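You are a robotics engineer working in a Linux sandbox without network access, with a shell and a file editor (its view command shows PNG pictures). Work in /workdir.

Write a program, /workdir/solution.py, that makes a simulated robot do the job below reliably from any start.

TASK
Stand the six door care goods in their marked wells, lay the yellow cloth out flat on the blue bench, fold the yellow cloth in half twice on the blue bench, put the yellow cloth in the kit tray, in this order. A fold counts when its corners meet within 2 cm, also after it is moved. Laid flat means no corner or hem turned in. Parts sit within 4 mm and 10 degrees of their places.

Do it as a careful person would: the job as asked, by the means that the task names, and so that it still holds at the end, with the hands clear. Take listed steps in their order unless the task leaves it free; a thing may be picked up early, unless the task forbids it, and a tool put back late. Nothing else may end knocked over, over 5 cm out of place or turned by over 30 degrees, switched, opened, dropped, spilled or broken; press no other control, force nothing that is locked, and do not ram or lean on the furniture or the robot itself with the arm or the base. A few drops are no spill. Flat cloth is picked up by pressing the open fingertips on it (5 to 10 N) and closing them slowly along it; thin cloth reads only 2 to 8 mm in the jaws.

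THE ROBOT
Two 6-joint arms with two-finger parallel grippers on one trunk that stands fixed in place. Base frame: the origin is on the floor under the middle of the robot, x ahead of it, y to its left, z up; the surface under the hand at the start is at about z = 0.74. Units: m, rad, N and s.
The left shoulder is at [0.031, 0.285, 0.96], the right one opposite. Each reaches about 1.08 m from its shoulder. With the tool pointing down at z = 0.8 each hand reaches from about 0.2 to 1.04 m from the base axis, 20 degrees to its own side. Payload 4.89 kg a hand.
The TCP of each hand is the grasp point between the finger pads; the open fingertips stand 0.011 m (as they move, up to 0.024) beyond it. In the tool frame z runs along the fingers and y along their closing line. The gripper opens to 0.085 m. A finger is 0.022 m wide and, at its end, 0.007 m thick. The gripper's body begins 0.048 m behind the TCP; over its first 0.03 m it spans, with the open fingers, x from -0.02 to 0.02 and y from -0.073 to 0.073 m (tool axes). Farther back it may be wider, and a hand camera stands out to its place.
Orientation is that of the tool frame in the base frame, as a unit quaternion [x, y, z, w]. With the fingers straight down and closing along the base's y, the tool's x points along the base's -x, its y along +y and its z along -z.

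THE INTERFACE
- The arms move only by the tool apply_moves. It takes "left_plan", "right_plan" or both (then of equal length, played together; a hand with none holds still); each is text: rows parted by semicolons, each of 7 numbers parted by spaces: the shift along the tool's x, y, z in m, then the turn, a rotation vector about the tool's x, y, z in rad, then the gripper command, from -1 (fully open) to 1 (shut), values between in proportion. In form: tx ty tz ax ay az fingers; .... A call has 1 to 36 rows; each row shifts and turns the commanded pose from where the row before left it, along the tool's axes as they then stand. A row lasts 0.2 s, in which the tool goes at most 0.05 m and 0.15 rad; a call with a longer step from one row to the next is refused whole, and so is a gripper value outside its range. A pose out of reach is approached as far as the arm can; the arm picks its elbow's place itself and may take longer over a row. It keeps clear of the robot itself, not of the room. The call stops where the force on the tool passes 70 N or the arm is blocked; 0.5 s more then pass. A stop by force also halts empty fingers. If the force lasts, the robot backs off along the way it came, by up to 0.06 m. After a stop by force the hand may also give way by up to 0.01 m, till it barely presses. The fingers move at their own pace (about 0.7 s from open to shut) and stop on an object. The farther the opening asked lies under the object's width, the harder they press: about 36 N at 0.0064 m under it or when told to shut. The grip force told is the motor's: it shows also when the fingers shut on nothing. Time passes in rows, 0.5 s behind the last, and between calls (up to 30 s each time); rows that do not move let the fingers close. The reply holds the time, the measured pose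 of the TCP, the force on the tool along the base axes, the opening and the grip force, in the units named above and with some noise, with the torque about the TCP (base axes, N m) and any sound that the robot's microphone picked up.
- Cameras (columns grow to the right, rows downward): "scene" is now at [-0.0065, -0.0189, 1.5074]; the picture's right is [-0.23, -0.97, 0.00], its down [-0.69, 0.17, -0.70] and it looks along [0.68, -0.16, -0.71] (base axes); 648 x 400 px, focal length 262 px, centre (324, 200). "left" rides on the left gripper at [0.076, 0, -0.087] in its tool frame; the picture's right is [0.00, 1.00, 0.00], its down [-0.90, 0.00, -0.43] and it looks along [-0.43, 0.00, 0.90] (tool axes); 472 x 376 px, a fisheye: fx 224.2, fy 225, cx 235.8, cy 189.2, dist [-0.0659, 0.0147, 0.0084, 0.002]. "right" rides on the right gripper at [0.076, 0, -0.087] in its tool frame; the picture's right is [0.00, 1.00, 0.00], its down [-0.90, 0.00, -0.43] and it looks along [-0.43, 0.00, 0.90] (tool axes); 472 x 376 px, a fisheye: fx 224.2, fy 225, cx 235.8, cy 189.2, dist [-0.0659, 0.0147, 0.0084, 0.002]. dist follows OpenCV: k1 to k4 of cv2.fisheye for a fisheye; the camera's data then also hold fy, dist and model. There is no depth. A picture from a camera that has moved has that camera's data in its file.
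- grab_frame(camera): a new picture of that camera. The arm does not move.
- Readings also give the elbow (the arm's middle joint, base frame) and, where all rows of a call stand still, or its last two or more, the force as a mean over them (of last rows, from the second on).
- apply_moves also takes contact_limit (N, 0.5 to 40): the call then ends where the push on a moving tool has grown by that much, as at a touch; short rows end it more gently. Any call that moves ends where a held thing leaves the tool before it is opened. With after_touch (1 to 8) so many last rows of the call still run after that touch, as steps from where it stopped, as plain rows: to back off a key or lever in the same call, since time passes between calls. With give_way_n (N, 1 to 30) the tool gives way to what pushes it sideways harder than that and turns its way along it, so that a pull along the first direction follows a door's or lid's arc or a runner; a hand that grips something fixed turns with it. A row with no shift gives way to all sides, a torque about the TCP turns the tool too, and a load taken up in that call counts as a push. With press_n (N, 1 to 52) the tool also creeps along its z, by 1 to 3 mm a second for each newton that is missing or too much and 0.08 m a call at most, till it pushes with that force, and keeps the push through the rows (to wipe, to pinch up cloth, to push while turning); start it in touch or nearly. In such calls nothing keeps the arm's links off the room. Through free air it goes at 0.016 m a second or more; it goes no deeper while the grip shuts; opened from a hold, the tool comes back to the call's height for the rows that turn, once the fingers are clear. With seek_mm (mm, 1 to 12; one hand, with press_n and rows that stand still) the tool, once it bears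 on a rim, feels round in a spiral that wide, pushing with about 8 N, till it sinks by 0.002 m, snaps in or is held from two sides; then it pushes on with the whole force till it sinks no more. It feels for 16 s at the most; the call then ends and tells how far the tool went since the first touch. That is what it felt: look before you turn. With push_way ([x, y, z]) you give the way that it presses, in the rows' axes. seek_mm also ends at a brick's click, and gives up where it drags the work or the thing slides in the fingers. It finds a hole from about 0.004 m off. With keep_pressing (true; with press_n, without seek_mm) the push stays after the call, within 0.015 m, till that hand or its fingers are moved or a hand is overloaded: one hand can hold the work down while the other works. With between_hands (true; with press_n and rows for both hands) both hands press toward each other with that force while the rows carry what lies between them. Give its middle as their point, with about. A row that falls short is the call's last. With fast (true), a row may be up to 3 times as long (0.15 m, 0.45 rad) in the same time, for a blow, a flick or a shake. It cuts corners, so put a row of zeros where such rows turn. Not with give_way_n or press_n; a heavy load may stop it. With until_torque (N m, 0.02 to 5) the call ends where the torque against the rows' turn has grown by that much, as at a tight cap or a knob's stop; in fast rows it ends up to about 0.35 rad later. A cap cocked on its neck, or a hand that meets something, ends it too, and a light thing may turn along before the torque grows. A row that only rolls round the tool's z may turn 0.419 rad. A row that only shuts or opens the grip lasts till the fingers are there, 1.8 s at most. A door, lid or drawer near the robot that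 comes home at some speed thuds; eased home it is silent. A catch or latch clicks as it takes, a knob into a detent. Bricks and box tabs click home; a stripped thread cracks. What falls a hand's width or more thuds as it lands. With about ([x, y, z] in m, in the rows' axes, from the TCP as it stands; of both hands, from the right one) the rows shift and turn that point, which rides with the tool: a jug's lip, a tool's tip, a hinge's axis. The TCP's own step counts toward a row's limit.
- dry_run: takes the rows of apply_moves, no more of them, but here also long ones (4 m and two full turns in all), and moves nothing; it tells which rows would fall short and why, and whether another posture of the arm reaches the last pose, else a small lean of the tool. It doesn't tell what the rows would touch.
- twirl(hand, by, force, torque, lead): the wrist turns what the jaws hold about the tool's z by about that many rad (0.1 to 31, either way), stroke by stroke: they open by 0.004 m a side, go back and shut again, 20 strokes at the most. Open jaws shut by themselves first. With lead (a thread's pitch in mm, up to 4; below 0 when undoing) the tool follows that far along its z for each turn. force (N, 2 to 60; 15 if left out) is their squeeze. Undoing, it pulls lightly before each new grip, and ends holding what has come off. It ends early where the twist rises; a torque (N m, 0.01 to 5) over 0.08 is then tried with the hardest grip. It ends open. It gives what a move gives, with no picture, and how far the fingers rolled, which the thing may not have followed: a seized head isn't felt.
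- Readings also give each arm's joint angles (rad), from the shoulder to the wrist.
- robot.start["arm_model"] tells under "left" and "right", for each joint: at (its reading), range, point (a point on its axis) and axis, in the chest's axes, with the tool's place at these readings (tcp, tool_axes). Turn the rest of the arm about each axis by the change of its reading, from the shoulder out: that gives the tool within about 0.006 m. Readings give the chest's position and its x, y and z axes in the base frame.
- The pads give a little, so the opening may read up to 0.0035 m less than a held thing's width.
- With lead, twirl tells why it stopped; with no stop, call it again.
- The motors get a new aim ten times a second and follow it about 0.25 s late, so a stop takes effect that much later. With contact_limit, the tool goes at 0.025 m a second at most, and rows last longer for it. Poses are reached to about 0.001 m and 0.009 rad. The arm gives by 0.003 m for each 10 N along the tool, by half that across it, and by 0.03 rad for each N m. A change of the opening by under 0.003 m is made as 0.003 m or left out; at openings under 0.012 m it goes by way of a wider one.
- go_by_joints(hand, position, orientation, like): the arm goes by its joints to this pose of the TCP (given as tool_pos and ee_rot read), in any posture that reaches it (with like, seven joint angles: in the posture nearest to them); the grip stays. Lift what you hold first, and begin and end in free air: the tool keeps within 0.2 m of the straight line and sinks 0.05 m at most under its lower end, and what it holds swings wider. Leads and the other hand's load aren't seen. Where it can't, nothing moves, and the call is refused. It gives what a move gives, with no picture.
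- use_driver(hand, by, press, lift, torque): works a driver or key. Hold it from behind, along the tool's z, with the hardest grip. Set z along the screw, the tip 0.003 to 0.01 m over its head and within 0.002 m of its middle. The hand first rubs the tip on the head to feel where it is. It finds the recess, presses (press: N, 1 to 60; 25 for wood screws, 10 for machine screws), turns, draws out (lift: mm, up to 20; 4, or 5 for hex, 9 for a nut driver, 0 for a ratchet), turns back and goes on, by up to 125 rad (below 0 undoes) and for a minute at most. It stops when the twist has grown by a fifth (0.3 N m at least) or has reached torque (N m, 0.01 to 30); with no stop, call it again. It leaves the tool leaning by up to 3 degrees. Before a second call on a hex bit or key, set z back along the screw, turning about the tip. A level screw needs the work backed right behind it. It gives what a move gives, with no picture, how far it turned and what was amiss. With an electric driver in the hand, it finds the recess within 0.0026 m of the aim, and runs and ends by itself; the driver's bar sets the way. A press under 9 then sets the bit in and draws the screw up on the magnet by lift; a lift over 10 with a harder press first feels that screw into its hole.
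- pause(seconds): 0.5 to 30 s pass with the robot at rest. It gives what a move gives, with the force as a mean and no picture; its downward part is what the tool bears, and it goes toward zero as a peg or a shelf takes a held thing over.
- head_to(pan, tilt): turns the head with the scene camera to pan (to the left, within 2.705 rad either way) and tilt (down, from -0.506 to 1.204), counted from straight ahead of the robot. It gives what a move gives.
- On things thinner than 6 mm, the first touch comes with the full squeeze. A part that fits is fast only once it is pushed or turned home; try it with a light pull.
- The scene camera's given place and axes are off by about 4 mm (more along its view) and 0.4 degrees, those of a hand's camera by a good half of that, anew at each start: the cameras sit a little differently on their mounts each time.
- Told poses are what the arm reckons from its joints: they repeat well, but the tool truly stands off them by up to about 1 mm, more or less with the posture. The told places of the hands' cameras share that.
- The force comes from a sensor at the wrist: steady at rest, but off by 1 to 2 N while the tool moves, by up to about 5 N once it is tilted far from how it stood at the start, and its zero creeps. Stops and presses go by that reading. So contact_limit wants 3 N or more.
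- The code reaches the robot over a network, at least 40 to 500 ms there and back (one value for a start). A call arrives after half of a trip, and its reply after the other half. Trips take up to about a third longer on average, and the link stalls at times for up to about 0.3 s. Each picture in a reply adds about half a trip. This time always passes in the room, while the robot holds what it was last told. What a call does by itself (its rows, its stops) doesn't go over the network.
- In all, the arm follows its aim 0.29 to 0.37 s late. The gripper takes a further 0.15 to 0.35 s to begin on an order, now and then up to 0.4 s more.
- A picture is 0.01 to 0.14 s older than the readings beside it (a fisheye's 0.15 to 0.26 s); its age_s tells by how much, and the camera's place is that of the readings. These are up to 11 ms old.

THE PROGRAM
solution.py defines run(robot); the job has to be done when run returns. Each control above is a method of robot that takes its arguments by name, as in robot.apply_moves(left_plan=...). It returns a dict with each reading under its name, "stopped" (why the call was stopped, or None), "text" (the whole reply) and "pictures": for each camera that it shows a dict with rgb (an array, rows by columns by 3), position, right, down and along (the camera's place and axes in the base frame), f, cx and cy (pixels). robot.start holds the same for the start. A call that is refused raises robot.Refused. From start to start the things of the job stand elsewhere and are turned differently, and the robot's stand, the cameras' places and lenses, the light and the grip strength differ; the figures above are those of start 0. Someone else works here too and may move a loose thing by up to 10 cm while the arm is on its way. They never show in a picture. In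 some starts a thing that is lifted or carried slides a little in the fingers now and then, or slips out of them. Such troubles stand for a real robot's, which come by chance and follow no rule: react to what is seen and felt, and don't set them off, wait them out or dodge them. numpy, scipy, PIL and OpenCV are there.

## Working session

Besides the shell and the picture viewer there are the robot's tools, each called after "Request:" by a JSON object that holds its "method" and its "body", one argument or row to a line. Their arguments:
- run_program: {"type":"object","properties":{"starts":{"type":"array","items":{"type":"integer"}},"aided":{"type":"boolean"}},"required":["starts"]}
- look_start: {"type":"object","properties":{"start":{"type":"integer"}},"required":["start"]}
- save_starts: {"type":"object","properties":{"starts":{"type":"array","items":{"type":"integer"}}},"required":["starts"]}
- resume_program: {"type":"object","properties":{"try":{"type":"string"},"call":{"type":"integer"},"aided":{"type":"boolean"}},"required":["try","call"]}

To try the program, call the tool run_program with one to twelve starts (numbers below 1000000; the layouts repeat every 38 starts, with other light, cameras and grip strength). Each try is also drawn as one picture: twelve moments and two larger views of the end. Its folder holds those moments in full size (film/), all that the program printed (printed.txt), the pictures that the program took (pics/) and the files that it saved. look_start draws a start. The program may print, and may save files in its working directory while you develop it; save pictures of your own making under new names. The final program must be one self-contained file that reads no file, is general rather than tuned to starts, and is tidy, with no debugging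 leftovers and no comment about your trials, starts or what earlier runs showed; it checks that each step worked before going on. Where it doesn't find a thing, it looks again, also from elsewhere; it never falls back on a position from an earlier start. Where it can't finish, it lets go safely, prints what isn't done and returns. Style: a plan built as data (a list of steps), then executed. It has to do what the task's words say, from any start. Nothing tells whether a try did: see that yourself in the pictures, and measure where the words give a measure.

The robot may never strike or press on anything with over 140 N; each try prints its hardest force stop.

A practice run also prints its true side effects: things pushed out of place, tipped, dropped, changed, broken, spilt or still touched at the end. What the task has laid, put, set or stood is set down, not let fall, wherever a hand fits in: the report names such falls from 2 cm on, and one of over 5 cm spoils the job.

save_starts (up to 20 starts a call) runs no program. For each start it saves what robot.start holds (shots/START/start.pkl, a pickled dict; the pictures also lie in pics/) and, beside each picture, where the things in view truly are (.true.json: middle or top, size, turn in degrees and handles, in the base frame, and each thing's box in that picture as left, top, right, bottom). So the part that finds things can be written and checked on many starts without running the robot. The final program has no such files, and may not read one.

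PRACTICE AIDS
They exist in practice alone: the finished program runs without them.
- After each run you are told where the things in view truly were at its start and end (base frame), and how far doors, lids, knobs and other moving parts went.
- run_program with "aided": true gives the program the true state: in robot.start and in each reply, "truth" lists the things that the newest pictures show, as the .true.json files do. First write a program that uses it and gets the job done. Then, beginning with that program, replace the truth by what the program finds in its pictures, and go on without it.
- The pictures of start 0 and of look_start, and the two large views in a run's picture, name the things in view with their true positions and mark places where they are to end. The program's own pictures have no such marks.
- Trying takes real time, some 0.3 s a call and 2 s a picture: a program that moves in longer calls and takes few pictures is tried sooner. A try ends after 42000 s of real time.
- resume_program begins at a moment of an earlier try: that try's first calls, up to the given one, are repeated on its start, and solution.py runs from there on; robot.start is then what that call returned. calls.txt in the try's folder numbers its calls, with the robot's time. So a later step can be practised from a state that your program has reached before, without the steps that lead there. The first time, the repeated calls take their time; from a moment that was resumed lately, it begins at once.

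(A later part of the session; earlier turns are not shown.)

```bash
cd /workdir && cat src/c_find.py dev/debug.py; ls runs | tail -15; ls runs/024_start18 | head -50
```

```text
COLOURS = {"white": (175, 175, 176), "beige": (165, 135, 92), "red": (135, 55, 50), "brown": (75, 54, 48), "black": (48, 48, 50),
           "orange": (160, 92, 38), "green": (42, 72, 64), "blue": (110, 128, 161), "yellow": (200, 175, 55)}
WAXES = ("white", "beige", "red", "brown")


@dataclass(frozen=True)
class Good:
    name: str
    colours: tuple      # its own colour, then those that it may seem to have
    radius: float
    height: float
    body: float         # the height of its part with the full radius
    grip: float         # the height at which the fingertips take it
    cap: float = 0.0    # the radius of the cap or label on its top


STICKS = [Good(colour + " wax stick", (colour, *WAXES), 0.009, 0.055, 0.055, 0.033) for colour in WAXES]
BOTTLE = Good("door oil bottle", ("orange", "beige", "yellow"), 0.015, 0.081, 0.051, 0.038, 0.009)
TIN = Good("green wax tin", ("green",), 0.02, 0.035, 0.035, 0.02, 0.0175)
GOODS = [*STICKS, BOTTLE, TIN]


def colour_gaps(rgb):
    """How far each colour is from each of the named ones; lightness counts little."""
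    logs = np.log(rgb + 8)[..., None, :] - np.log(np.float32([*COLOURS.values()]) + 8)
    return np.linalg.norm(logs - 0.88 * logs.mean(-1, keepdims=True), axis=-1)


def sticks_by_colour(colours):
    """For four colours, the stick that each belongs to."""
    return [STICKS[k] for k in optimize.linear_sum_assignment(colour_gaps(np.array(colours))[:, :4] ** 2)[1]]


def is_yellow(rgb):
    r, g, b = np.moveaxis(rgb, -1, 0)
    return (2 * g - r - b > 0.17 * g + 4) & (r > 1.25 * b) & (b < 0.72 * g)


def ring(angles):
    return np.stack([np.cos(angles), np.sin(angles), np.zeros_like(angles)], -1)


def near(xy, radius, step, z):
    return grid(xy[0] - radius, xy[0] + radius, xy[1] - radius, xy[1] + radius, z, step)


def outline(good, feet, axes, eye):
    """Points on the edges that a good shows to the eye, for each of its feet and axes, and their outward directions."""
    feet, axes = feet[:, None], np.broadcast_to(axes, feet.shape)[:, None]
    above = dot(eye - feet, axes)
    aside = eye - feet - above * axes + 1e-9
    graze = np.arccos(np.minimum(1, good.radius / np.sqrt(dot(aside, aside))))
    spread, rise = np.linspace(-1, 1, 7)[:, None], np.linspace(0.15, 0.85, 5)[:, None] * good.body
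    front, back = graze * spread, np.pi + (np.pi - graze) * spread
    parts = [(np.where(above > 0, front, back), good.radius, 0.0), (graze + 0 * rise, good.radius, rise),
             (-graze + 0 * rise, good.radius, rise), (np.where(above > good.body, back, front), good.radius, good.body)]
    if good.cap:
        parts.append((0 * graze + np.arange(12)[:, None] * np.pi / 6, good.cap, good.height))
    angles, radii, heights = np.concatenate([np.broadcast_arrays(*part) for part in parts], 2)
    radial = np.cos(angles) * unit(aside) + np.sin(angles) * np.cross(axes, unit(aside))
    points = feet + radii * radial + heights * axes
    along, out = dot(eye - points, axes), dot(eye - points, radial)
    return points, unit((abs(along) + 0.001) * radial - np.sign(along) * out * axes)


def edge_score(view, points, outward, reach=0.002):
    """From 0 to 1 for each row of outline points: how clear an edge runs there."""
    inner, outer = (np.log(view.sample(points + depth * outward) + 8) for depth in (-reach, reach))
    return np.minimum(np.linalg.norm(inner - outer, axis=-1) / 0.25, 1).mean(1) ** 2


def best_shift(view, points, outward):
    """The level shift that lays a round outline on the edges next to it."""
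    depths = np.linspace(-0.0022, 0.0022, 23)
    profiles = np.sqrt(view.sample(points[:, None] + depths[:, None] * outward[:, None]))
    slopes = np.linalg.norm(np.gradient(profiles, axis=1), axis=-1) + 1e-6
    offsets = slopes ** 4 @ depths / np.sum(slopes ** 4, 1)
    weights = strength = np.minimum(slopes.max(1) / np.median(slopes.max(1)), 1)
    for _ in range(6):
        shift = np.linalg.lstsq((outward + Z) * weights[:, None], offsets * weights, rcond=None)[0]
        weights = strength / np.hypot(1, ((outward + Z) @ shift - offsets) / 0.0003)
    return at(shift)


def colour_zone(view, good, others=0.0):
    """From 0 to 1 for each pixel: how well its colour suits the good. Colours that are not its, save blue, count as others."""
    weights = [1 if name == good.colours[0] else 0.7 if name in good.colours else others * (name != "blue") for name in COLOURS]
    return np.float32(weights)[colour_gaps(view.rgb).argmin(-1)]


def is_clear(points, others):
    return np.all([np.linalg.norm((points - other)[..., :2], axis=-1) > 0.028 for other in others] + [points[..., 0] > FRONT], 0)


def locate(views, good, feet, others):
    """The one of this grid of feet, clear of the other goods, at which two views agree best that the good stands."""
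    scores, middles = np.zeros((len(views), *feet.shape[:2])), feet + good.body / 2 * Z
    for view, score in zip(views, scores):
        zone = colour_zone(view, good)
        wider = cv2.dilate(zone, np.ones((31, 31) if good.cap else (3, 3)))
        likely = is_clear(feet, others) & view.shows(middles) & (view.sample(middles, wider) > 0)
        if likely.any():
            points, outward = outline(good, feet[likely], Z, view.origin)
            share = view.sample((points - 0.003 * outward)[:, :24], zone).mean(1) / (0.3 if good.cap else 0.8)
            on_cloth = is_yellow(view.sample((points + 0.006 * outward)[:, :24])).mean(1)
            score[likely] = edge_score(view, points, outward) * np.minimum(share, 1) * (1 - on_cloth)
    agreed = np.sort(ndimage.maximum_filter(scores, (1, 3, 3)), 0)[-2] + 0.1 * scores.mean(0)
    if DEV: locate.score = agreed.max()
    if agreed.max() < 0.45:
        raise Trouble(f"the {good.name} is not in view")
    return feet.reshape(-1, 3)[np.argmax(agreed)]


def pinpoint(view, good, guess):
    """The exact foot of the good that stands near this place, or None."""
    feet = near(guess, 0.009, 0.001, guess[2]).reshape(-1, 3)
    foot = feet[np.argmax(edge_score(view, *outline(good, feet, Z, view.origin)))]
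    for _ in range(4):
        (points,), (outward,) = outline(good, foot[None], Z, view.origin)
        first = 24 * (good.cap > 0.8 * good.radius)
        foot = foot + best_shift(view, points[first:], unit(outward[first:] * [1, 1, 0]))
    score = edge_score(view, *outline(good, foot[None], Z, view.origin))[0]
    if DEV: pinpoint.score = score
    return foot if score > 0.45 and view.shows(foot + good.body / 2 * Z) else None


def stick_colour(views, foot):
    axis = foot + np.linspace(0.005, 0.05, 9)[:, None] * Z
    return np.median(np.concatenate([view.sample(axis[None])[0][view.shows(axis)] for view in views]), 0)


class Tray:
    """The kit tray as one view shows it. Its own x runs from the bay to the row of wells."""
    HALF = np.array([0.135, 0.113])
    FLOOR, BLOCK, RIM = BENCH + 0.006, BENCH + 0.023, BENCH + 0.03
    BAY = (-0.033, 0.0)
    WELLS = [(0.105, y) for y in (0.095, 0.064, 0.033, 0.002, -0.035, -0.082)]

    def __init__(self, view):
        plane = grid(0.61, 1.07, -0.70, 0.15, self.RIM - 0.004, 0.002)
        rgb = view.sample(plane)
        wood = ndimage.binary_closing((rgb[..., 0] > 1.05 * rgb[..., 2]) & ~is_yellow(rgb), iterations=2)
        labels, count = ndimage.label(ndimage.binary_opening(ndimage.binary_fill_holes(wood), iterations=6))
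        for label in range(1, count + 1):
            middle, sides, degrees = cv2.minAreaRect(np.float32(plane[labels == label][:, :2]))
            if np.allclose(sorted(sides, reverse=True), 2 * self.HALF, atol=0.015):
                self.middle, self.turn = np.array(middle), np.radians((degrees + 90 * (sides[0] < sides[1]) + 90) % 180 - 90)
                return
        raise Trouble("the tray is not in view")

    def point(self, x, y, z=0.0):
        return at(self.middle + x * heading(self.turn) + y * across(heading(self.turn)), z)

    def ground(self, points):
        """The height of the bench or the tray under these points."""
        own = (points[..., :2] - self.middle) @ np.column_stack([heading(self.turn), across(heading(self.turn))])
        inset = (self.HALF - abs(own)).min(-1)
        in_well = np.any([np.linalg.norm(own - well, axis=-1) < good.radius for good, well in zip(GOODS, self.WELLS)], 0)
        return np.select([inset < 0, in_well, own[..., 0] > 0.062, inset < 0.007], [BENCH, self.FLOOR, self.BLOCK, self.RIM], self.FLOOR)


def rest(good, tray, places, axes):
    """The feet of a good that rests over these places with these axes."""
    level = unit(np.cross(Z, axes) + 1e-9 * X)
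    round_it = ring(np.arange(8) * np.pi / 4) @ np.stack([level, np.cross(axes, level), axes], 1)
    length = np.linspace(0.002, good.body - 0.002, 8)[:, None, None] * axes[:, None, None]
    feet = places - good.body / 2 * axes
    skin = (feet[:, None, None] + length + (good.radius - 0.002) * round_it[:, None]).reshape(len(axes), -1, 3)
    return feet + Z * ((tray.ground(skin) - skin[..., 2]).max(1, keepdims=True) + 0.002)


def changed(before, after):
    """The part of the later picture that differs from the earlier one, taken from the same place."""
    old, new = (np.log(cv2.GaussianBlur(view.rgb, (0, 0), 0.8) + 8) for view in (before, after))
    gap = np.maximum(new - cv2.dilate(old, None), 0) + np.maximum(cv2.erode(old, None) - new, 0)
    return cv2.dilate(np.float32(np.linalg.norm(gap, axis=-1) > 0.1), np.ones((7, 7)))


def find_pose(views, masks, good, tray, places):
    """The foot and axis of a good that stands, leans or lies over one of these places, by ever narrower random draws."""
    zones, rng = [colour_zone(view, good, 0.7) * mask for view, mask in zip(views, masks)], np.random.default_rng()
    places = places[sum(view.shows(places) * view.sample(places[:, None], cv2.dilate(zone, np.ones((9, 9))))[:, 0]
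                        for view, zone in zip(views, zones)) > 1.1]
    if not len(places):
        raise Trouble(f"the {good.name} is not in view")

    def draw(count):
        tilts = rng.choice([0, 0, 35, 55, 72, 90, 90, 90, 108, 125], count)
        return np.column_stack([rng.choice(places, count)[:, :2], rng.uniform(0, 2 * np.pi, count), tilts])

    poses = draw(25000)
    for spread in (1, 0.7, 0.5, 0.35, 0.25, 0.15, 0):
        tilts = np.radians(poses[:, 3:])
        axes = ring(poses[:, 2]) * np.sin(tilts) + Z * np.cos(tilts)
        feet, scores = rest(good, tray, poses[:, :3] * [1, 1, 0], axes), []
        for view, zone in zip(views, zones):
            points, outward = outline(good, feet, axes, view.origin)
            share = view.sample(points - 0.003 * outward, zone).mean(1) * view.shows(feet + good.body / 2 * axes)
            scores.append(share * edge_score(view, points, outward, 0.0012 + 0.0013 * spread))
        scores = [0.2, 0.4, 0.4] @ np.sort(scores, 0) * np.where(poses[:, 3] % 90, 0.75, 1)
        best, poses = np.argmax(scores), np.repeat(poses[np.argsort(-scores)[:150]], 20, 0)
        varied = np.arange(len(poses)) % 20 > 0
        poses[varied] += rng.normal(size=(varied.sum(), 4)) * spread * [0.003, 0.003, 0.2, 0]
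        poses[:, 2:] = np.where(varied[:, None] & (rng.random((len(poses), 2)) < 0.15), draw(len(poses))[:, 2:], poses[:, 2:])
    if DEV: find_pose.score = scores[best]
    if scores[best] < 0.38:
        raise Trouble(f"the {good.name} is not in view")
    return feet[best], axes[best]


def find_well(view, good, guess):
    """The exact middle of the good's empty well near this place, or None."""
    outward, radius = ring(np.arange(32) * np.pi / 16), good.radius + 0.0006
    middles = near(guess, 0.012, 0.001, Tray.BLOCK).reshape(-1, 1, 3)
    inner, outer = (np.log(view.sample(middles + (radius + depth) * outward).sum(-1) + 24) for depth in (-0.0012, 0.0012))
    scores = np.clip((outer - inner) / 0.2, -1, 1).mean(1)
    middle = middles[np.argmax(scores), 0]
    for _ in range(3):
        middle = middle + best_shift(view, middle + radius * outward, outward)
    if DEV: find_well.score = scores.max()
    return middle if scores.max() > 0.5 and view.shows(middle) else None


def fit_mount(sightings):
    """The shift and turn of a hand's camera with which its views agree best. A sighting is (view, name, point)."""
    def misses(mount):
        places = {}
        for view, name, point in sightings:
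            origin, axes = view.mounted(mount)
            ray = view.axes @ (point - view.origin) @ axes
            places.setdefault(name, []).append(origin + ray * (point[2] - origin[2]) / ray[2])
        gaps = [(np.array(seen) - np.mean(seen, 0))[:, :2].ravel() / 0.0005 for seen in places.values()]
        return np.concatenate([*gaps, mount / np.repeat([0.003, 0.006], 3)])

    return optimize.least_squares(misses, np.zeros(6), loss="soft_l1", x_scale=0.001).x


# ---- debugging layer ----
import pickle, time, traceback
LOG = open("log.txt", "w", buffering=1)
def print(*a):
    LOG.write(" ".join(str(x) for x in a) + "\n")
np.set_printoptions(precision=4, suppress=True, linewidth=200)
TAG = ["look"]; COUNT = [0]; TRUTH = [None]; KNOWN = {}
_play = Rig.play
def play(self, tracks, options):
    t = time.time()
    try:
        return _play(self, tracks, options)
    finally:
        extra = {k: v for k, v in self.now.items() if ("reach" in k or k == "stopped" or "sound" in k or "heard" in k) and v}
        print(f"  t={self.now['t']:.1f}", *[f"{h[0]} {self.pose(h)[0]} e{np.linalg.norm(self.pose(h)[0] - tracks[h][-1][0]) * 1000:.1f} w={self.width(h):.4f} g={self.now[h + '_grasp_force']} F={self.now[h + '_force']}" for h in tracks], options or "", str(extra)[:260] if extra else "", f"({time.time() - t:.0f}s)")
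Rig.play = play
_look = Rig.look
class Tap:
    def __init__(self, robot): self.robot = robot
    def __getattr__(self, k): return getattr(self.robot, k)
    def grab_frame(self, camera):
        r = self.robot.grab_frame(camera=camera)
        TRUTH[0] = r.get("truth"); COUNT[0] += 1
        pickle.dump(dict(r["pictures"][camera], truth=TRUTH[0], mount=RIG[0].mount[camera], now={k: v for k, v in RIG[0].now.items() if k not in ("pictures", "arm_model")}), open(f"d{COUNT[0]:03d}_{TAG[0]}_{camera}.pkl", "wb"))
        for c in TRUTH[0] or []:
            if "centre" in c:
                old = KNOWN.get(c["name"]); KNOWN[c["name"]] = c
                if c["name"] != "yellow cloth" and (old is None or np.linalg.norm(np.subtract(old["centre"], c["centre"])) > 0.0015 or old["tilt"] != c["tilt"]):
                    print("THING", TAG[0], c["name"], c["centre"], "yaw", c["yaw"], "tilt", c["tilt"])
            if c["name"] == "yellow cloth":
                print("CLOTH", TAG[0], c["own_corners"], c["top_z"], c["lies_open"])
        return r
RIG = [None]
_init = Rig.__init__
def init(self, robot):
    RIG[0] = self
    _init(self, Tap(robot)); self.mount['scene'] = np.zeros(6)
    for h in HANDS:
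        w = self.now[h + "_grip_width"]
        self.gap[h] = OPEN if w > 0.08 else 0.0 if w < 0.01 else w
Rig.__init__ = init
def tag(t):
    TAG[0] = t
    print("==", t)
def slide(rig, y0, y1):
    R = upright(np.pi / 2)
    rig.move({"right": [(np.array([0.6635, y0, 0.87]), R, 0.03), (np.array([0.6635, y0, 0.777]),)]})
    rig.set_gap(["right"], 0.0)
    rig.move({"right": [(np.array([0.6635, y1, 0.777]),)]}, speed=0.06)
    rig.set_gap(["right"], 0.03)
    rig.move({"right": [(np.array([0.6635, y1, 0.87]),)]})
def DEV(t):
    old = TAG[0]; TAG[0] = t
    for cam in DEVCAMS: RIG[0].look(cam)
    TAG[0] = old
DEVCAMS = ["right"]
def show(c):
    print("OUTLINE area", round(c.area, 3), "len", c.lengths, "blunt", c.blunt, "waves", np.array(c.waves), "corners", np.round(c.corners, 3).tolist())
    return c
_perform = perform
def perform(job, step):
    done = _perform(job, step)
    if not done and step.act is stand_next_good:
        print("GIVEUP", job.good.name); job.waiting.remove(job.good); return True
    return done
if "run" in globals():
    _run = run
    def run(robot):
        try:
            _run(robot)
            tag("final"); RIG[0].look("scene"); print("END t", RIG[0].now["t"])
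        except Exception:
            print(traceback.format_exc())
023_start7
023_start8
023_start9
024_start0
024_start1
024_start16
024_start17
024_start18
024_start21
024_start23
024_start28
024_start3
024_start33
024_start5
024_start7
calls.txt
d001_wells_right.pkl
d002_wells_right.pkl
d003_wells_right.pkl
d004_wells_right.pkl
d005_goods_left.pkl
d006_goods_left.pkl
d007_goods_left.pkl
d008_goods_left.pkl
d009_goods_left.pkl
d010_goods_left.pkl
d011_ref_right.pkl
d012_ref_right.pkl
d013_ref_right.pkl
d014_door_left.pkl
d015_door_right.pkl
d016_door_right.pkl
d017_ref_right.pkl
d018_ref_right.pkl
d019_ref_right.pkl
d020_white_left.pkl
d021_white_right.pkl
d022_white_right.pkl
d023_ref_right.pkl
d024_ref_right.pkl
d025_ref_right.pkl
d026_green_left.pkl
d027_green_right.pkl
d028_green_right.pkl
d029_ref_right.pkl
d030_ref_right.pkl
d031_ref_right.pkl
d032_beige_left.pkl
d033_beige_right.pkl
d034_beige_right.pkl
d035_ref_right.pkl
d036_ref_right.pkl
d037_ref_right.pkl
d038_brown_left.pkl
d039_brown_right.pkl
d040_brown_right.pkl
d041_ref_right.pkl
d042_ref_right.pkl
d043_ref_right.pkl
d044_red_left.pkl
d045_red_right.pkl
d046_red_right.pkl
d047_room_right.pkl
d048_room_right.pkl
d049_spread_right.pkl
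```

```bash
cd /workdir && awk '/== spread/{f=1} f' runs/024_start18/log.txt | cut -c1-330 | head -90
```

```text
== spread
  t=514.3 l [0.6    0.1791 0.9595] e1.0 w=0.0507 g=0.1 F=[0.0, 0.0, 0.3] r [ 0.7601 -0.0906  1.0303] e0.7 w=0.0851 g=0.1 F=[0.2, -0.1, 0.2]   (4s)
CLOTH spread [[0.728, 0.094, 0.741], [0.699, 0.028, 0.746], [0.874, 0.035, 0.744], [0.797, 0.111, 0.758]] 0.795 0.29
OUTLINE area 0.303 len [0.1757 0.2019 0.3278 0.4301] blunt [0.1698 0.0056 0.0533 0.074 ] waves [0.0382 0.0817 0.0244 0.0361] corners [[1.046, 0.153], [0.871, 0.138], [0.935, -0.053], [0.626, 0.058]]
== g
  t=517.5 l [0.6    0.1807 0.9608] e1.1 w=0.0507 g=0.1 F=[-0.1, -0.4, -0.2] r [ 0.7669 -0.0005  0.9797] e0.7 w=0.0851 g=0.0 F=[-0.2, 0.0, 0.7]   (2s)
CLOTH g [[0.728, 0.094, 0.741], [0.699, 0.028, 0.746], [0.874, 0.035, 0.744], [0.797, 0.111, 0.758]] 0.795 0.29
OUTLINE area 0.285 len [0.1537 0.2019 0.314  0.393 ] blunt [0.1489 0.0065 0.0576 0.0632] waves [0.0336 0.0777 0.025  0.0342] corners [[1.02, 0.146], [0.867, 0.13], [0.932, -0.061], [0.639, 0.051]]
  t=521.5 l [0.7273 0.1044 0.8889] e0.8 w=0.0448 g=0.0 F=[0.2, -0.3, -0.3] r [0.7217 0.0268 0.8901] e0.9 w=0.0448 g=0.1 F=[-0.4, -0.1, 0.8]   (3s)
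  t=523.1 l [0.7279 0.1055 0.7693] e0.8 w=0.0448 g=0.0 F=[0.0, -0.6, 0.0] r [0.7216 0.0262 0.7698] e0.3 w=0.0448 g=0.2 F=[-1.3, -0.3, 1.3]   (5s)
  t=524.6 l [0.7285 0.1031 0.7649] e5.0 w=0.0452 g=1.3 F=[0.9, 1.2, 7.1] r [0.7214 0.0271 0.7657] e4.2 w=0.0452 g=0.4 F=[-0.5, 0.5, 3.7] {'press_n': 7}  (9s)
  t=537.2 l [0.7291 0.1031 0.7685] e3.6 w=0.0068 g=23.6 F=[0.5, -0.7, 7.9] r [0.7218 0.0271 0.7675] e1.8 w=0.0036 g=14.0 F=[0.7, -0.5, 7.3] {'press_n': 7}  (124s)
  t=540.2 l [ 0.6786 -0.0521  1.0892] e3.7 w=0.0029 g=8.4 F=[-0.3, -0.1, -0.6] r [ 0.6823 -0.1251  1.0902] e3.9 w=0.0029 g=11.2 F=[-1.0, -0.5, 0.8]   (31s)
  t=543.0 l [ 0.679  -0.0124  1.0895] e116.7 w=0.0029 g=7.1 F=[0.1, -1.2, -1.0] r [ 0.6816 -0.165   1.0908] e119.3 w=0.0029 g=11.2 F=[-1.2, 0.6, 0.1] {'contact_limit': 3} {'stopped': "stopped in row 2 (left hand): the force on the tool changed by as much as was asked; the commanded pose now lies on the row's line, as far along a
  t=547.6 l [ 0.8661 -0.0204  0.7824] e1.6 w=0.0029 g=7.2 F=[0.2, 0.0, -0.2] r [ 0.8665 -0.1611  0.7829] e0.1 w=0.0029 g=10.9 F=[-1.0, 1.0, 1.7]   (46s)
  t=549.6 l [ 0.8661 -0.0205  0.7825] e0.1 w=0.0296 g=0.0 F=[0.3, 0.2, 0.2] r [ 0.8655 -0.1614  0.7828] e1.0 w=0.0300 g=0.1 F=[-0.3, 0.9, 0.9]   (14s)
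  t=551.2 l [ 0.8584 -0.0074  0.8305] e0.9 w=0.0296 g=0.1 F=[0.0, -0.1, -0.5] r [ 0.8589 -0.1735  0.8307] e0.4 w=0.0300 g=0.1 F=[-0.4, -0.1, 0.7]   (9s)
  t=552.9 l [ 0.8584 -0.0074  0.8304] e0.1 w=0.0395 g=0.1 F=[-0.2, 0.4, -0.3] r [ 0.8589 -0.1735  0.8306] e0.1 w=0.0401 g=0.1 F=[-0.5, -0.3, 1.0]   (3s)
  t=554.3 l [ 0.8588 -0.0074  0.8804] e0.4 w=0.0395 g=0.0 F=[0.3, 0.0, -0.1] r [ 0.8587 -0.1733  0.8811] e0.6 w=0.0401 g=0.1 F=[-0.9, 0.6, 1.8]   (2s)
== r
  t=557.1 l [0.5993 0.1797 0.9596] e0.9 w=0.0503 g=0.1 F=[0.4, -0.3, -0.1] r [ 0.7598 -0.0898  1.0296] e0.5 w=0.0851 g=0.1 F=[-0.9, 0.2, 1.0]   (4s)
CLOTH r [[0.844, 0.003, 0.741], [0.895, -0.188, 0.755], [0.689, -0.19, 0.742], [0.674, 0.008, 0.741]] 0.771 0.55
OUTLINE area 0.564 len [0.2246 0.1602 0.2483 0.2537] blunt [0.0132 0.009  0.0011 0.0216] waves [0.0091 0.0053 0.0093 0.012 ] corners [[0.663, 0.01], [0.887, -0.002], [0.917, -0.159], [0.684, -0.243]]
== g
  t=561.5 l [ 0.708  -0.0092  0.7936] e0.8 w=0.0000 g=32.2 F=[-0.1, -0.1, 0.5] r [ 0.728  -0.2093  0.7943] e1.2 w=0.0000 g=32.7 F=[-0.7, 1.2, 1.5]   (4s)
  t=562.9 l [ 0.709  -0.0088  0.7662] e0.5 w=0.0000 g=32.4 F=[0.0, -0.2, 0.6] r [ 0.7278 -0.2083  0.7658] e0.4 w=0.0000 g=32.2 F=[-0.7, 0.1, 1.5]   (5s)
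  t=564.3 l [ 0.7091 -0.0091  0.7652] e1.0 w=0.0000 g=32.5 F=[-1.1, 0.7, 6.2] r [ 0.7279 -0.2084  0.7651] e0.7 w=0.0000 g=32.3 F=[0.0, 0.4, 3.5] {'press_n': 4}  (8s)
  t=567.3 l [0.6047 0.0084 0.7654] e0.6 w=0.0000 g=32.4 F=[2.1, -0.6, 4.1] r [ 0.6027 -0.1914  0.7653] e1.1 w=0.0000 g=31.8 F=[-0.2, 0.1, 4.4] {'press_n': 4}  (21s)
  t=568.7 l [0.6036 0.0097 0.8116] e2.5 w=0.0000 g=32.3 F=[-0.4, -0.2, -0.2] r [ 0.6044 -0.1909  0.8135] e0.7 w=0.0000 g=32.3 F=[-0.7, 0.5, -0.2]   (7s)
CLOTH gdrag [[0.748, 0.012, 0.741], [0.77, -0.19, 0.756], [0.568, -0.172, 0.729], [0.572, 0.027, 0.733]] 0.772 0.53
  t=573.3 l [0.5384 0.0114 0.7408] e0.6 w=0.0604 g=0.3 F=[0.5, 2.7, 1.2] r [ 0.5385 -0.1941  0.7407] e0.1 w=0.0600 g=0.1 F=[1.1, 1.7, 0.5]   (4s)
  t=574.9 l [0.5837 0.0119 0.7406] e0.4 w=0.0604 g=0.0 F=[0.2, 2.8, 0.4] r [ 0.5839 -0.1944  0.7411] e0.7 w=0.0600 g=0.0 F=[0.9, 1.8, 0.9]   (2s)
  t=577.1 l [0.5797 0.0117 0.7794] e0.8 w=0.0604 g=0.2 F=[0.9, 3.4, 0.1] r [ 0.5791 -0.1936  0.7785] e0.9 w=0.0600 g=0.0 F=[2.0, 1.5, -0.5]   (7s)
  t=579.5 l [0.5646 0.0115 0.7597] e0.9 w=0.0141 g=0.2 F=[1.6, 3.0, 1.0] r [ 0.5656 -0.1942  0.7599] e0.5 w=0.0144 g=0.1 F=[2.0, 2.6, 0.0]   (10s)
  t=581.3 l [0.5647 0.0116 0.7598] e0.2 w=0.0015 g=39.3 F=[1.4, 3.0, 0.9] r [ 0.5656 -0.1942  0.76  ] e0.1 w=0.0021 g=40.3 F=[1.8, 2.4, -0.3]   (7s)
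BITE 0.008859412086189223 0.5868594120861892
CLOTH gbit [[0.748, 0.012, 0.741], [0.771, -0.19, 0.755], [0.572, -0.168, 0.758], [0.573, 0.026, 0.756]] 0.772 0.55
  t=585.5 l [0.7007 0.0139 1.0944] e1.2 w=0.0015 g=39.9 F=[0.4, -0.2, -0.2] r [ 0.6995 -0.1953  1.094 ] e2.3 w=0.0021 g=39.6 F=[-0.6, -0.5, 1.0]   (21s)
  t=586.9 l [0.7003 0.0206 1.0937] e75.4 w=0.0015 g=39.9 F=[-0.1, -0.8, -0.2] r [ 0.6996 -0.2011  1.0942] e74.9 w=0.0021 g=39.9 F=[-0.6, 1.0, 0.9] {'contact_limit': 3} {'stopped': "stopped in row 1 (right hand): the force on the tool changed by as much as was asked; the commanded pose now lies on the row's line, as far along as 
  t=592.1 l [0.8734 0.019  0.7936] e1.3 w=0.0015 g=39.8 F=[-0.2, 0.0, 0.0] r [ 0.8729 -0.1968  0.7929] e1.7 w=0.0021 g=39.8 F=[-0.8, 1.0, 1.3]   (39s)
  t=593.9 l [0.8734 0.0189 0.7939] e0.3 w=0.0163 g=0.1 F=[0.2, 0.1, 0.1] r [ 0.8728 -0.1967  0.7929] e0.1 w=0.0160 g=0.0 F=[-0.8, 1.0, 1.6]   (7s)
  t=595.3 l [0.9027 0.0177 0.7804] e0.8 w=0.0163 g=0.1 F=[-0.1, 0.5, 0.0] r [ 0.9017 -0.1984  0.7814] e0.9 w=0.0160 g=0.1 F=[-1.1, 1.0, 0.6]   (2s)
  t=597.1 l [0.8542 0.0189 0.8809] e1.2 w=0.0405 g=0.0 F=[0.1, 0.5, -0.2] r [ 0.8548 -0.1971  0.8815] e0.9 w=0.0401 g=0.0 F=[0.5, 1.0, 0.7]   (3s)
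== r
  t=600.3 l [0.5997 0.1787 0.961 ] e1.7 w=0.0503 g=0.2 F=[0.1, 0.1, 0.4] r [ 0.7592 -0.0899  1.0288] e1.4 w=0.0851 g=0.1 F=[-1.0, 0.0, 1.1]   (5s)
CLOTH r [[0.606, 0.031, 0.741], [0.626, -0.251, 0.747], [0.902, -0.174, 0.742], [0.901, 0.033, 0.741]] 0.758 0.86
OUTLINE area 0.889 len [0.2984 0.2372 0.2879 0.2754] blunt [0.0083 0.0015 0.0031 0.009 ] waves [0.001  0.0031 0.0121 0.1445] corners [[0.601, 0.032], [0.899, 0.033], [0.899, -0.204], [0.614, -0.244]]
== g
  t=608.9 l [ 0.652  -0.1494  0.9078] e68.8 w=0.0445 g=0.2 F=[0.1, -0.2, -0.2] r [ 0.8487 -0.1847  0.9038] e28.3 w=0.0452 g=0.0 F=[-0.5, 1.4, 0.6]  {'left hand out of reach, approached as far as the arm can': 'row 30 (row 30: the arm would meet the other arm; short by 0.019 m and 0.105 rad)'} (20s)
lay the cloth out flat: a hand fell short of its aim
== spread
  t=612.2 l [0.6008 0.1798 0.9617] e1.9 w=0.0503 g=0.1 F=[0.3, -0.6, -0.3] r [ 0.6998 -0.0896  1.0302] e0.5 w=0.0851 g=0.0 F=[-1.1, 0.7, 1.2]   (9s)
CLOTH spread [[0.606, 0.031, 0.741], [0.626, -0.251, 0.747], [0.902, -0.174, 0.742], [0.901, 0.033, 0.741]] 0.758 0.86
OUTLINE area 0.887 len [0.298  0.2379 0.2882 0.2742] blunt [0.0073 0.0025 0.0043 0.01  ] waves [0.0009 0.0033 0.0118 0.145 ] corners [[0.602, 0.031], [0.9, 0.034], [0.899, -0.204], [0.613, -0.243]]
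  t=615.4 l [0.5993 0.1806 0.96  ] e0.9 w=0.0503 g=0.1 F=[0.6, 0.1, 0.1] r [ 0.7604 -0.0899  1.0297] e0.5 w=0.0851 g=0.0 F=[-0.9, 0.3, 0.4]   (3s)
CLOTH spread [[0.606, 0.031, 0.741], [0.626, -0.251, 0.747], [0.902, -0.174, 0.742], [0.901, 0.033, 0.741]] 0.758 0.86
OUTLINE area 0.889 len [0.2986 0.2371 0.2886 0.2756] blunt [0.0078 0.0023 0.0033 0.01  ] waves [0.0009 0.0033 0.0123 0.1453] corners [[0.602, 0.031], [0.9, 0.033], [0.899, -0.204], [0.613, -0.244]]
== g
  t=624.6 l [ 0.6279 -0.2135  0.8891] e3.3 w=0.0445 g=0.0 F=[0.3, 0.1, 0.1] r [ 0.8719 -0.1788  0.8891] e2.0 w=0.0445 g=0.1 F=[-0.1, -0.8, 1.6]   (15s)
  t=626.1 l [ 0.6308 -0.2138  0.7709] e0.6 w=0.0445 g=0.1 F=[-0.1, 0.1, 0.4] r [ 0.8737 -0.1793  0.7707] e0.8 w=0.0445 g=0.0 F=[-1.1, 0.2, 1.4]   (5s)
  t=627.7 l [ 0.6311 -0.2144  0.7632] e7.7 w=0.0448 g=1.1 F=[-1.5, 0.6, 7.7] r [ 0.8734 -0.1792  0.766 ] e4.7 w=0.0445 g=0.1 F=[-1.2, 0.8, 1.6] {'press_n': 7}  (10s)
  t=636.1 l [ 0.6313 -0.2139  0.7656] e2.5 w=0.0025 g=5.2 F=[1.1, 0.9, 7.2] r [ 0.8738 -0.1793  0.7653] e0.8 w=0.0011 g=1.7 F=[-1.9, -0.1, 6.5] {'press_n': 7}  (90s)
  t=638.1 l [ 0.6313 -0.2138  0.766 ] e0.4 w=0.0065 g=0.0 F=[0.2, -0.1, 0.3]   (19s)
  t=639.9 l [ 0.6312 -0.2137  0.7657] e0.3 w=0.0021 g=40.0 F=[0.4, 0.3, 1.3]   (15s)
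  t=641.9 r [ 0.8738 -0.1791  0.7656] e0.4 w=0.0055 g=0.1 F=[-0.5, 0.9, 3.7]   (16s)
  t=643.9 r [ 0.8737 -0.179   0.7658] e0.2 w=0.0000 g=26.8 F=[-0.6, 0.5, 1.6]   (18s)
lay the cloth out flat: a hand has missed the cloth or a layer of it
== spread
  t=645.9 l [ 0.6313 -0.2137  0.7657] e0.1 w=0.0300 g=0.1 F=[0.3, -0.2, 0.2] r [ 0.8737 -0.179   0.7651] e0.7 w=0.0300 g=0.1 F=[-1.2, 0.8, 1.9]   (18s)
  t=647.5 l [ 0.6312 -0.2137  0.8124] e3.3 w=0.0300 g=0.0 F=[0.5, 0.0, -0.2] r [ 0.8732 -0.1789  0.8123] e2.8 w=0.0300 g=0.2 F=[-0.9, 0.0, 1.2]   (9s)
  t=649.2 l [ 0.6312 -0.2137  0.8124] e0.0 w=0.0401 g=0.1 F=[0.3, 0.1, -0.1] r [ 0.8732 -0.1789  0.8124] e0.1 w=0.0401 g=0.0 F=[-1.2, -0.5, 1.2]   (3s)
  t=650.6 l [ 0.6308 -0.2133  0.8619] e0.8 w=0.0401 g=0.2 F=[0.3, 0.1, -0.1] r [ 0.8731 -0.1791  0.862 ] e0.5 w=0.0401 g=0.0 F=[-0.5, 0.7, 1.1]   (3s)
  t=654.0 l [0.5979 0.1802 0.9599] e2.1 w=0.0496 g=0.1 F=[0.2, -0.6, 0.1] r [ 0.7001 -0.0894  1.03  ] e0.6 w=0.0851 g=0.1 F=[-0.9, 1.5, 0.8]   (7s)
CLOTH spread [[0.613, 0.015, 0.741], [0.629, -0.258, 0.743], [0.902, -0.183, 0.742], [0.907, 0.014, 0.741]] 0.762 0.82
OUTLINE area 0.847 len [0.2956 0.2334 0.2821 0.2607] blunt [0.0068 0.0028 0.0036 0.0053] waves [0.0016 0.0051 0.0119 0.143 ] corners [[0.611, 0.017], [0.907, 0.014], [0.901, -0.219], [0.62, -0.244]]
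  t=657.2 l [0.6004 0.1799 0.9605] e0.6 w=0.0496 g=0.1 F=[0.1, 0.1, -0.1] r [ 0.7603 -0.0905  1.0298] e0.6 w=0.0851 g=0.1 F=[-1.0, 0.9, 0.8]   (2s)
CLOTH spread [[0.613, 0.015, 0.741], [0.629, -0.258, 0.743], [0.902, -0.183, 0.742], [0.907, 0.014, 0.741]] 0.762 0.82
OUTLINE area 0.848 len [0.2967 0.2338 0.2813 0.2605] blunt [0.0079 0.0039 0.004  0.0045] waves [0.0024 0.0056 0.0113 0.1428] corners [[0.61, 0.017], [0.907, 0.015], [0.9, -0.219], [0.62, -0.244]]
== g
  t=665.9 l [ 0.6556 -0.1553  0.9088] e63.5 w=0.0467 g=0.1 F=[-0.3, -0.1, -0.2] r [ 0.8496 -0.1948  0.9035] e29.0 w=0.0441 g=0.2 F=[-0.5, 0.2, 1.2]  {'left hand out of reach, approached as far as the arm can': 'row 31 (row 31: the arm would meet the other arm; short by 0.017 m and 0.105 rad)'} (8s)
lay the cloth out flat: a hand fell short of its aim
== spread
  t=669.4 l [0.5993 0.1803 0.9587] e1.5 w=0.0496 g=0.1 F=[0.1, -0.5, 0.0] r [ 0.6998 -0.0904  1.0305] e0.7 w=0.0851 g=0.1 F=[-0.7, 0.0, 0.9]   (4s)
CLOTH spread [[0.613, 0.015, 0.741], [0.629, -0.258, 0.743], [0.902, -0.183, 0.742], [0.907, 0.014, 0.741]] 0.762 0.82
OUTLINE area 0.845 len [0.2952 0.2337 0.282  0.2599] blunt [0.0065 0.0036 0.0037 0.0052] waves [0.0023 0.0053 0.0117 0.1442] corners [[0.611, 0.017], [0.907, 0.014], [0.9, -0.219], [0.619, -0.243]]
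  t=672.6 l [0.6003 0.1796 0.9594] e0.8 w=0.0496 g=0.1 F=[0.3, 0.3, 0.2] r [ 0.7599 -0.0902  1.0292] e0.8 w=0.0851 g=0.1 F=[-0.4, 0.3, 1.3]   (2s)
CLOTH spread [[0.613, 0.015, 0.741], [0.629, -0.258, 0.743], [0.902, -0.183, 0.742], [0.907, 0.014, 0.741]] 0.762 0.82
OUTLINE area 0.847 len [0.2958 0.2331 0.2822 0.261 ] blunt [0.0077 0.0028 0.004  0.0055] waves [0.0025 0.0056 0.0117 0.1426] corners [[0.611, 0.017], [0.907, 0.014], [0.9, -0.219], [0.619, -0.244]]
== g
  t=681.9 l [ 0.6373 -0.2147  0.891 ] e1.1 w=0.0467 g=0.0 F=[0.3, 0.4, 0.4] r [ 0.875  -0.1922  0.8908] e0.8 w=0.0452 g=0.0 F=[-1.0, 0.6, 1.2]   (10s)
```

```bash
cd /workdir && awk '/== gturn/{f=1} f' runs/024_start0/log.txt | cut -c1-400 | head -32; cat dev/kin.py; cat dev/fake2.py
```

```text
== gturn
  t=645.6 l [0.6338 0.0379 0.7938] e1.2 w=0.0000 g=25.9 F=[0.0, 0.3, -0.6] r [ 0.6324 -0.2208  0.7935] e0.7 w=0.0000 g=28.4 F=[-0.5, 0.0, 0.3]   (5s)
  t=647.0 l [0.6326 0.0381 0.7668] e0.8 w=0.0000 g=26.1 F=[0.1, -0.4, -0.9] r [ 0.6324 -0.2211  0.7666] e0.8 w=0.0000 g=28.2 F=[-0.1, 0.1, 0.6]   (6s)
  t=648.4 l [0.6327 0.038  0.7656] e1.2 w=0.0000 g=26.0 F=[-0.8, 0.3, 5.2] r [ 0.6325 -0.221   0.7657] e0.9 w=0.0000 g=28.3 F=[-0.9, -0.2, 4.7] {'press_n': 4}  (11s)
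  t=649.8 l [0.6046 0.038  0.7656] e0.5 w=0.0000 g=26.6 F=[1.5, 0.0, 3.5] r [ 0.6053 -0.2214  0.7657] e0.8 w=0.0000 g=28.9 F=[1.4, 0.0, 4.1] {'press_n': 4}  (14s)
  t=651.2 l [0.6031 0.0379 0.8119] e2.3 w=0.0000 g=26.7 F=[0.3, 0.0, -1.1] r [ 0.6028 -0.2208  0.8127] e1.8 w=0.0000 g=28.9 F=[0.1, 0.2, 0.3]   (8s)
CLOTH gdrag [[0.573, 0.05, 0.735], [0.575, -0.237, 0.732], [0.576, -0.241, 0.731], [0.575, 0.055, 0.736]] 0.747 0.5
  t=660.3 l [0.5389 0.0402 0.7399] e1.2 w=0.0602 g=0.1 F=[-0.4, 1.9, -0.3] r [ 0.5379 -0.2244  0.741 ] e0.6 w=0.0605 g=0.0 F=[0.3, -0.9, -2.5]   (9s)
  t=661.9 l [0.5832 0.0413 0.7413] e0.7 w=0.0602 g=0.0 F=[-0.8, 2.1, -0.5] r [ 0.5842 -0.2241  0.7412] e1.0 w=0.0605 g=0.1 F=[0.1, -0.6, -2.4]   (2s)
  t=664.1 l [0.5798 0.0409 0.7786] e0.1 w=0.0602 g=0.1 F=[-0.8, 2.0, -1.0] r [ 0.5797 -0.2239  0.7785] e0.3 w=0.0605 g=0.1 F=[0.6, -0.5, -2.8]   (7s)
  t=666.5 l [0.5654 0.0408 0.76  ] e0.3 w=0.0141 g=0.0 F=[0.3, 2.4, -0.2] r [ 0.5651 -0.2241  0.7608] e0.7 w=0.0134 g=0.0 F=[0.6, -0.8, -2.2]   (11s)
  t=668.5 l [0.5654 0.0408 0.7601] e0.1 w=0.0019 g=36.1 F=[0.4, 2.4, -0.4] r [ 0.5651 -0.2241  0.7609] e0.1 w=0.0019 g=35.5 F=[0.2, -0.8, -2.3]   (11s)
BITE 0.011859412086189224 0.5868594120861892
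CLOTH gbit [[0.575, 0.05, 0.756], [0.575, -0.237, 0.757], [0.575, -0.239, 0.756], [0.577, 0.054, 0.755]] 0.757 0.5
  t=672.4 l [0.6706 0.0421 0.941 ] e1.7 w=0.0019 g=35.8 F=[-0.9, 0.4, 0.0] r [ 0.6698 -0.224   0.9412] e0.5 w=0.0019 g=36.4 F=[0.7, 0.4, -0.4]   (14s)
  t=677.0 l [0.6102 0.0337 0.9417] e0.3 w=0.0019 g=36.1 F=[0.8, 0.0, -0.8] r [0.8739 0.0352 0.9414] e2.0 w=0.0019 g=35.9 F=[-0.8, 0.0, -0.3]   (23s)
  t=680.4 l [ 0.6101 -0.1199  0.7777] e0.4 w=0.0019 g=35.7 F=[0.6, -0.2, -0.5] r [ 0.8756 -0.1196  0.7781] e0.7 w=0.0019 g=35.3 F=[-1.0, 0.8, -0.6]   (20s)
  t=682.2 l [ 0.6101 -0.1197  0.7776] e0.2 w=0.0141 g=0.1 F=[0.5, -0.4, -0.6] r [ 0.8756 -0.1195  0.7781] e0.1 w=0.0141 g=0.1 F=[-0.8, 1.2, -0.6]   (8s)
  t=683.8 l [ 0.5798 -0.1191  0.7832] e0.5 w=0.0141 g=0.1 F=[1.7, -0.7, -0.6] r [ 0.9042 -0.1196  0.7828] e1.2 w=0.0141 g=0.1 F=[-0.8, 0.1, -0.6]   (6s)
  t=685.2 l [ 0.5793 -0.1404  0.8145] e2.2 w=0.0141 g=0.0 F=[1.3, 0.2, -1.4] r [ 0.9052 -0.1423  0.8159] e1.1 w=0.0141 g=0.0 F=[-0.3, 0.7, -0.7]   (2s)
  t=687.2 l [ 0.5793 -0.1403  0.8145] e0.1 w=0.0400 g=0.2 F=[1.4, 0.2, -1.1] r [ 0.9052 -0.1421  0.8158] e0.2 w=0.0400 g=0.0 F=[-0.7, 0.6, -0.3]   (2s)
  t=688.2 l [ 0.5796 -0.1403  0.8208] e43.7 w=0.0400 g=0.2 F=[1.5, -0.6, -1.2] r [ 0.9051 -0.1421  0.8228] e43.0 w=0.0400 g=0.0 F=[-0.6, 0.8, -0.7]  {'left hand out of reach, approached as far as the arm can': 'row 1 (row 1: the arm would meet the other arm; short by 0.019 m and 0.0 rad)', 'right hand out of reach, approached as far as the arm can': 'row 1 (row 1: the arm would meet the other arm;
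turn the cloth lengthwise: a hand fell short of its aim
== lengthwise
  t=690.0 l [ 0.5797 -0.1403  0.8208] e0.1 w=0.0480 g=0.1 F=[1.6, -0.8, -0.9] r [ 0.9052 -0.1421  0.8229] e0.1 w=0.0480 g=0.2 F=[-0.6, 0.7, -1.0]   (2s)
  t=691.0 l [ 0.5801 -0.1437  0.8252] e44.5 w=0.0480 g=0.0 F=[0.8, 0.1, -1.2] r [ 0.9053 -0.151   0.8365] e33.8 w=0.0480 g=0.1 F=[-0.9, 0.6, -1.1]  {'left hand out of reach, approached as far as the arm can': 'row 1 (row 1: the arm would meet the other arm; short by 0.012 m and 0.0 rad)'} (1s)
turn the cloth lengthwise: a hand fell short of its aim
== lengthwise
  t=692.8 l [ 0.5801 -0.1436  0.8252] e0.1 w=0.0560 g=0.1 F=[1.1, 0.0, -1.2] r [ 0.9053 -0.1508  0.8367] e0.3 w=0.0560 g=0.0 F=[-0.7, 0.4, -1.1]   (2s)
  t=694.0 l [ 0.5795 -0.1545  0.8414] e30.5 w=0.0560 g=0.1 F=[0.8, -0.2, -1.3] r [ 0.905  -0.1698  0.865 ] e15.9 w=0.0560 g=0.0 F=[0.1, 0.7, -1.3]  {'left hand out of reach, approached as far as the arm can': 'row 2 (row 2: the arm would meet the other arm; short by 0.012 m and 0.0 rad)'} (1s)
turn the cloth lengthwise: a hand fell short of its aim
== lengthwise
import numpy as np
from scipy.spatial.transform import Rotation as Rot
class Arm:
    def __init__(s,start,h):
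        m=start['arm_model'][h]; s.at=np.array(m['at']); s.rng=np.array(m['range']); s.pt=np.array(m['point'])+[0,0,0.96]; s.ax=np.array(m['axis'],float)
        s.tcp=np.array(m['tcp'])+[0,0,0.96]; s.R0=np.array(m['tool_axes']).T; s.q=s.at.copy(); s.idx=[0,1,3,4,5,6]
    def fk(s,q):
        R=np.eye(3); t=np.zeros(3); P=[]; A=[]
        for i in s.idx:
            p=R@s.pt[i]+t; a=R@s.ax[i]/np.linalg.norm(s.ax[i]); P.append(p); A.append(a)
            D=Rot.from_rotvec(a*(q[i]-s.at[i])).as_matrix(); R=D@R; t=D@(t-p)+p
        return R@s.tcp+t,R@s.R0,np.array(P),np.array(A)
    def ik(s,p,R):
        q=s.q.copy()
        for _ in range(12):
            pp,RR,P,A=s.fk(q); e=np.r_[p-pp,Rot.from_matrix(R@RR.T).as_rotvec()]
            if abs(e).max()<1e-4: break
            J=np.vstack([np.cross(A,pp-P).T,A.T]); q[s.idx]+=np.clip(np.linalg.solve(J.T@J+1e-5*np.eye(6),J.T@e),-.3,.3)
        s.q=q; s.P=np.vstack([P,pp-RR[:,2]*0.075]); s.tool=(pp,RR)
        room=np.minimum(q-s.rng[:,0],s.rng[:,1]-q)[s.idx]
        return abs(e).max(),room.min(),s.idx[int(room.argmin())]
    def balls(s):
        P=s.P; out=[]
        for a,b,r in ((P[2],P[3],0.045),(P[3],P[4],0.045),(P[4],P[5],0.045),(P[5],P[6],0.038)):
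            out+=[(*(a+(b-a)*u),r) for u in np.linspace(0,1,9)]
        p,R=s.tool; out.append((*(p+R@[0.076,0,-0.095]),0.025))
        return np.array(out)
def gap(a,b):
    A,B=a.balls(),b.balls(); return (np.linalg.norm(A[:,None,:3]-B[None,:,:3],axis=2)-A[:,3:]-B[:,3]).min()
"""Kinematic stand-in for the whole program: checks rows, reach, joints and code paths."""
import sys,pickle,numpy as np,glob,os,builtins
from scipy.spatial.transform import Rotation as Rot
sys.path.insert(0,'/workdir/dev'); import kin
os.makedirs('/tmp/fk',exist_ok=True); os.chdir('/tmp/fk')
ns={}; exec(open('/workdir/solution.py').read(),ns); G=type('G',(),{'__getattr__':lambda s,k:ns[k]})()
np.set_printoptions(precision=3,suppress=True,linewidth=200)
class Robot:
    class Refused(Exception): pass
    thick=0.002; label=''
    def __init__(s):
        s.start=pickle.load(open('/workdir/shots/5/start.pkl','rb')); s.now={k:v for k,v in s.start.items() if k!='pictures'}
        s.arm={h:kin.Arm(s.start,h) for h in ('left','right')}
        for h,a in s.arm.items(): a.ik(a.tcp,a.R0)
    def pause(s,**k): return s.now
    def grab_frame(s,camera): return dict(pictures={camera:s.start['pictures'][camera]})
    def apply_moves(s,**k):
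        s.now=dict(s.now,stopped=None); hs=[h for h in ('left','right') if h+'_plan' in k]; warn={}
        for rows in zip(*[k[h+'_plan'].split(';') for h in hs]):
            if 'contact_limit' in k and len(hs)==2 and abs(s.now['left_tool_pos'][1]-s.now['right_tool_pos'][1])>0.25: s.now['stopped']='touch'; break
            for h,r in zip(hs,rows):
                p=np.array(s.now[h+'_tool_pos']); R=Rot.from_quat(s.now[h+'_ee_rot'])
                r=np.array(r.split(),float); assert np.linalg.norm(r[:3])<=0.05 and np.linalg.norm(r[3:6])<=0.15,(r,s.label)
                p=p+R.apply(r[:3]); R=R*Rot.from_rotvec(r[3:6]); m=ns['posture'](h,p,R.as_matrix())[1]; e,room,j=s.arm[h].ik(p,R.as_matrix())
                if m<0.008: warn['REACH'+h]=min(warn.get('REACH'+h,(9,)),(round(m,3),p.round(3).tolist()))
                if room<0.03: warn['JOINT'+h]=min(warn.get('JOINT'+h,(9,)),(round(room,3),j,p.round(3).tolist()))
                s.now[h+'_tool_pos']=p; s.now[h+'_ee_rot']=R.as_quat(); s.now[h+'_grip_width']=max(s.thick,(1-r[6])/2*0.085); s.now[h+'_grasp_force']=20
            d=kin.gap(*s.arm.values())
            if d<0.03: warn['ARMS']=min(warn.get('ARMS',(9,)),(round(d,3),np.round(s.now['left_tool_pos'],3).tolist(),np.round(s.now['right_tool_pos'],3).tolist()))
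        if k.get('contact_limit')==4: s.now['stopped']='touch'
        for w,v in warn.items(): print(s.label,w,*v)
        rows=k[hs[0]+'_plan'].split(';'); assert len(rows)<=36
        s.now['t']+=0.2*len(rows)+0.7
        return s.now
def make(y=-0.33):
    r=Robot(); job=G.Job(r); job.rig.look=lambda c:None; ns['DEV']=None
    job.tray=G.Tray.__new__(G.Tray); job.tray.middle=np.array([.798,y]); job.tray.turn=0; job.lane=y+.24
    return r,job
if 'goods' in sys.argv:
  for ty in (-.33,-.23):
    for xy in ((.70,0),(.82,-.06),(.82,.08),(.62,0),(.62,.2),(.62,.45),(.8,.42),(.65,.6),(.8,.8),(.62,.85),(.75,-.2)):
      for yaw in (0,1.57,-1.57,3.1,-3.1):
        r,job=make(ty); good=job.good=G.STICKS[0]; r.thick=2*good.radius; r.label=f"{ty} {xy} {yaw}"
        for h in G.HANDS: G.park(job,h)
        foot=np.array([xy[0],ty+xy[1],.752]); job.feet={good:foot}
        G.stand_up(job,foot,G.at(G.heading(yaw)))
  print('held',job.feet,r.arm['right'].rng)
if 'cloth' in sys.argv:
  class Sq:
    def __init__(s,x0,x1,y0,y1,sh):
        s.corners=s.tips=s.inside=np.array([[x0,y1],[x1,y1],[x1,y0],[x0,y0]]); s.middle=s.corners.mean(0); s.sh=sh
    def shape(s,*a): return s.sh
    def near_corners(s): return list(s.corners[[0,3]])
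  for ty in (-.33,-.23):
    r,job=make(ty); L=G.LANE; nxt=[None]
    def Out(view,z,window=None):
        if window is not None: x,y=window[0]+0.03,(window[2]+window[3])/2; return Sq(x,x+.1,y,y,'')
        return nxt[0]
    ns['Outline']=Out
    flat,wide,long,quarter=Sq(.605,.897,L-.146,L+.146,'flat'),Sq(.6,.746,L-.146,L+.146,'wide'),Sq(.596,.888,L-.045,L+.105,'long'),Sq(.602,.75,L-.05,L+.1,'quarter')
    for f,a,b in ((G.draw_out,flat,flat),(G.first_fold,flat,wide),(G.turn_lengthwise,wide,long),(G.second_fold,long,quarter),(G.stow,quarter,Sq(.69,.84,ty-.073,ty+.073,'quarter'))):
        r.label=f"{ty} {f.__name__}"; nxt[0]=a; G.survey(job); nxt[0]=b; t=r.now['t']; f(job); print(r.label,round(r.now['t']-t))
    for c in (flat,wide,long,quarter):
        r.label=f"{ty} back {c.sh}"; nxt[0]=c; G.survey(job); G.take_near_edge(job,.018,alike=c is wide); c.corners-=[.025,0]; G.regain_cloth(job)
if 'seat' in sys.argv:
    r,job=make(); job.wells=dict(zip(G.GOODS,G.Tray.WELLS)); job.waiting=list(G.GOODS)
    job.feet={g:np.array([.65+.04*k,.05+.09*k,.74]) for k,g in enumerate(G.GOODS)}
    ns['pinpoint']=lambda v,g,f:(setattr(r,'thick',2*g.radius),f)[1]; ns['find_well']=lambda v,g,p:G.at(p,G.Tray.BLOCK)
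    for k in range(6):
        r.label=f'seat{k}'; t=r.now['t']; G.stand_next_good(job); print(job.good.name,job.feet[job.good],round(r.now['t']-t))
    n=[0]
    def fp(views,masks,good,tray,places):
        n[0]+=1; print('search',len(places),places.mean(0))
        if n[0]<5: raise G.Trouble('no')
        return np.array([.7,-.3,.755]),np.array([1.,0,0])
    ns['find_pose']=fp; ns['changed']=lambda a,b:0; ns['is_yellow']=lambda a:np.array(True); job.rig.look=lambda c:type('V',(),{'rgb':0})
    job.held=np.zeros(3); r.thick=0; r.now['right_grip_width']=0; r.label='regain'; r.thick=2*job.good.radius; G.regain_good(job); print(job.feet[job.good])
```

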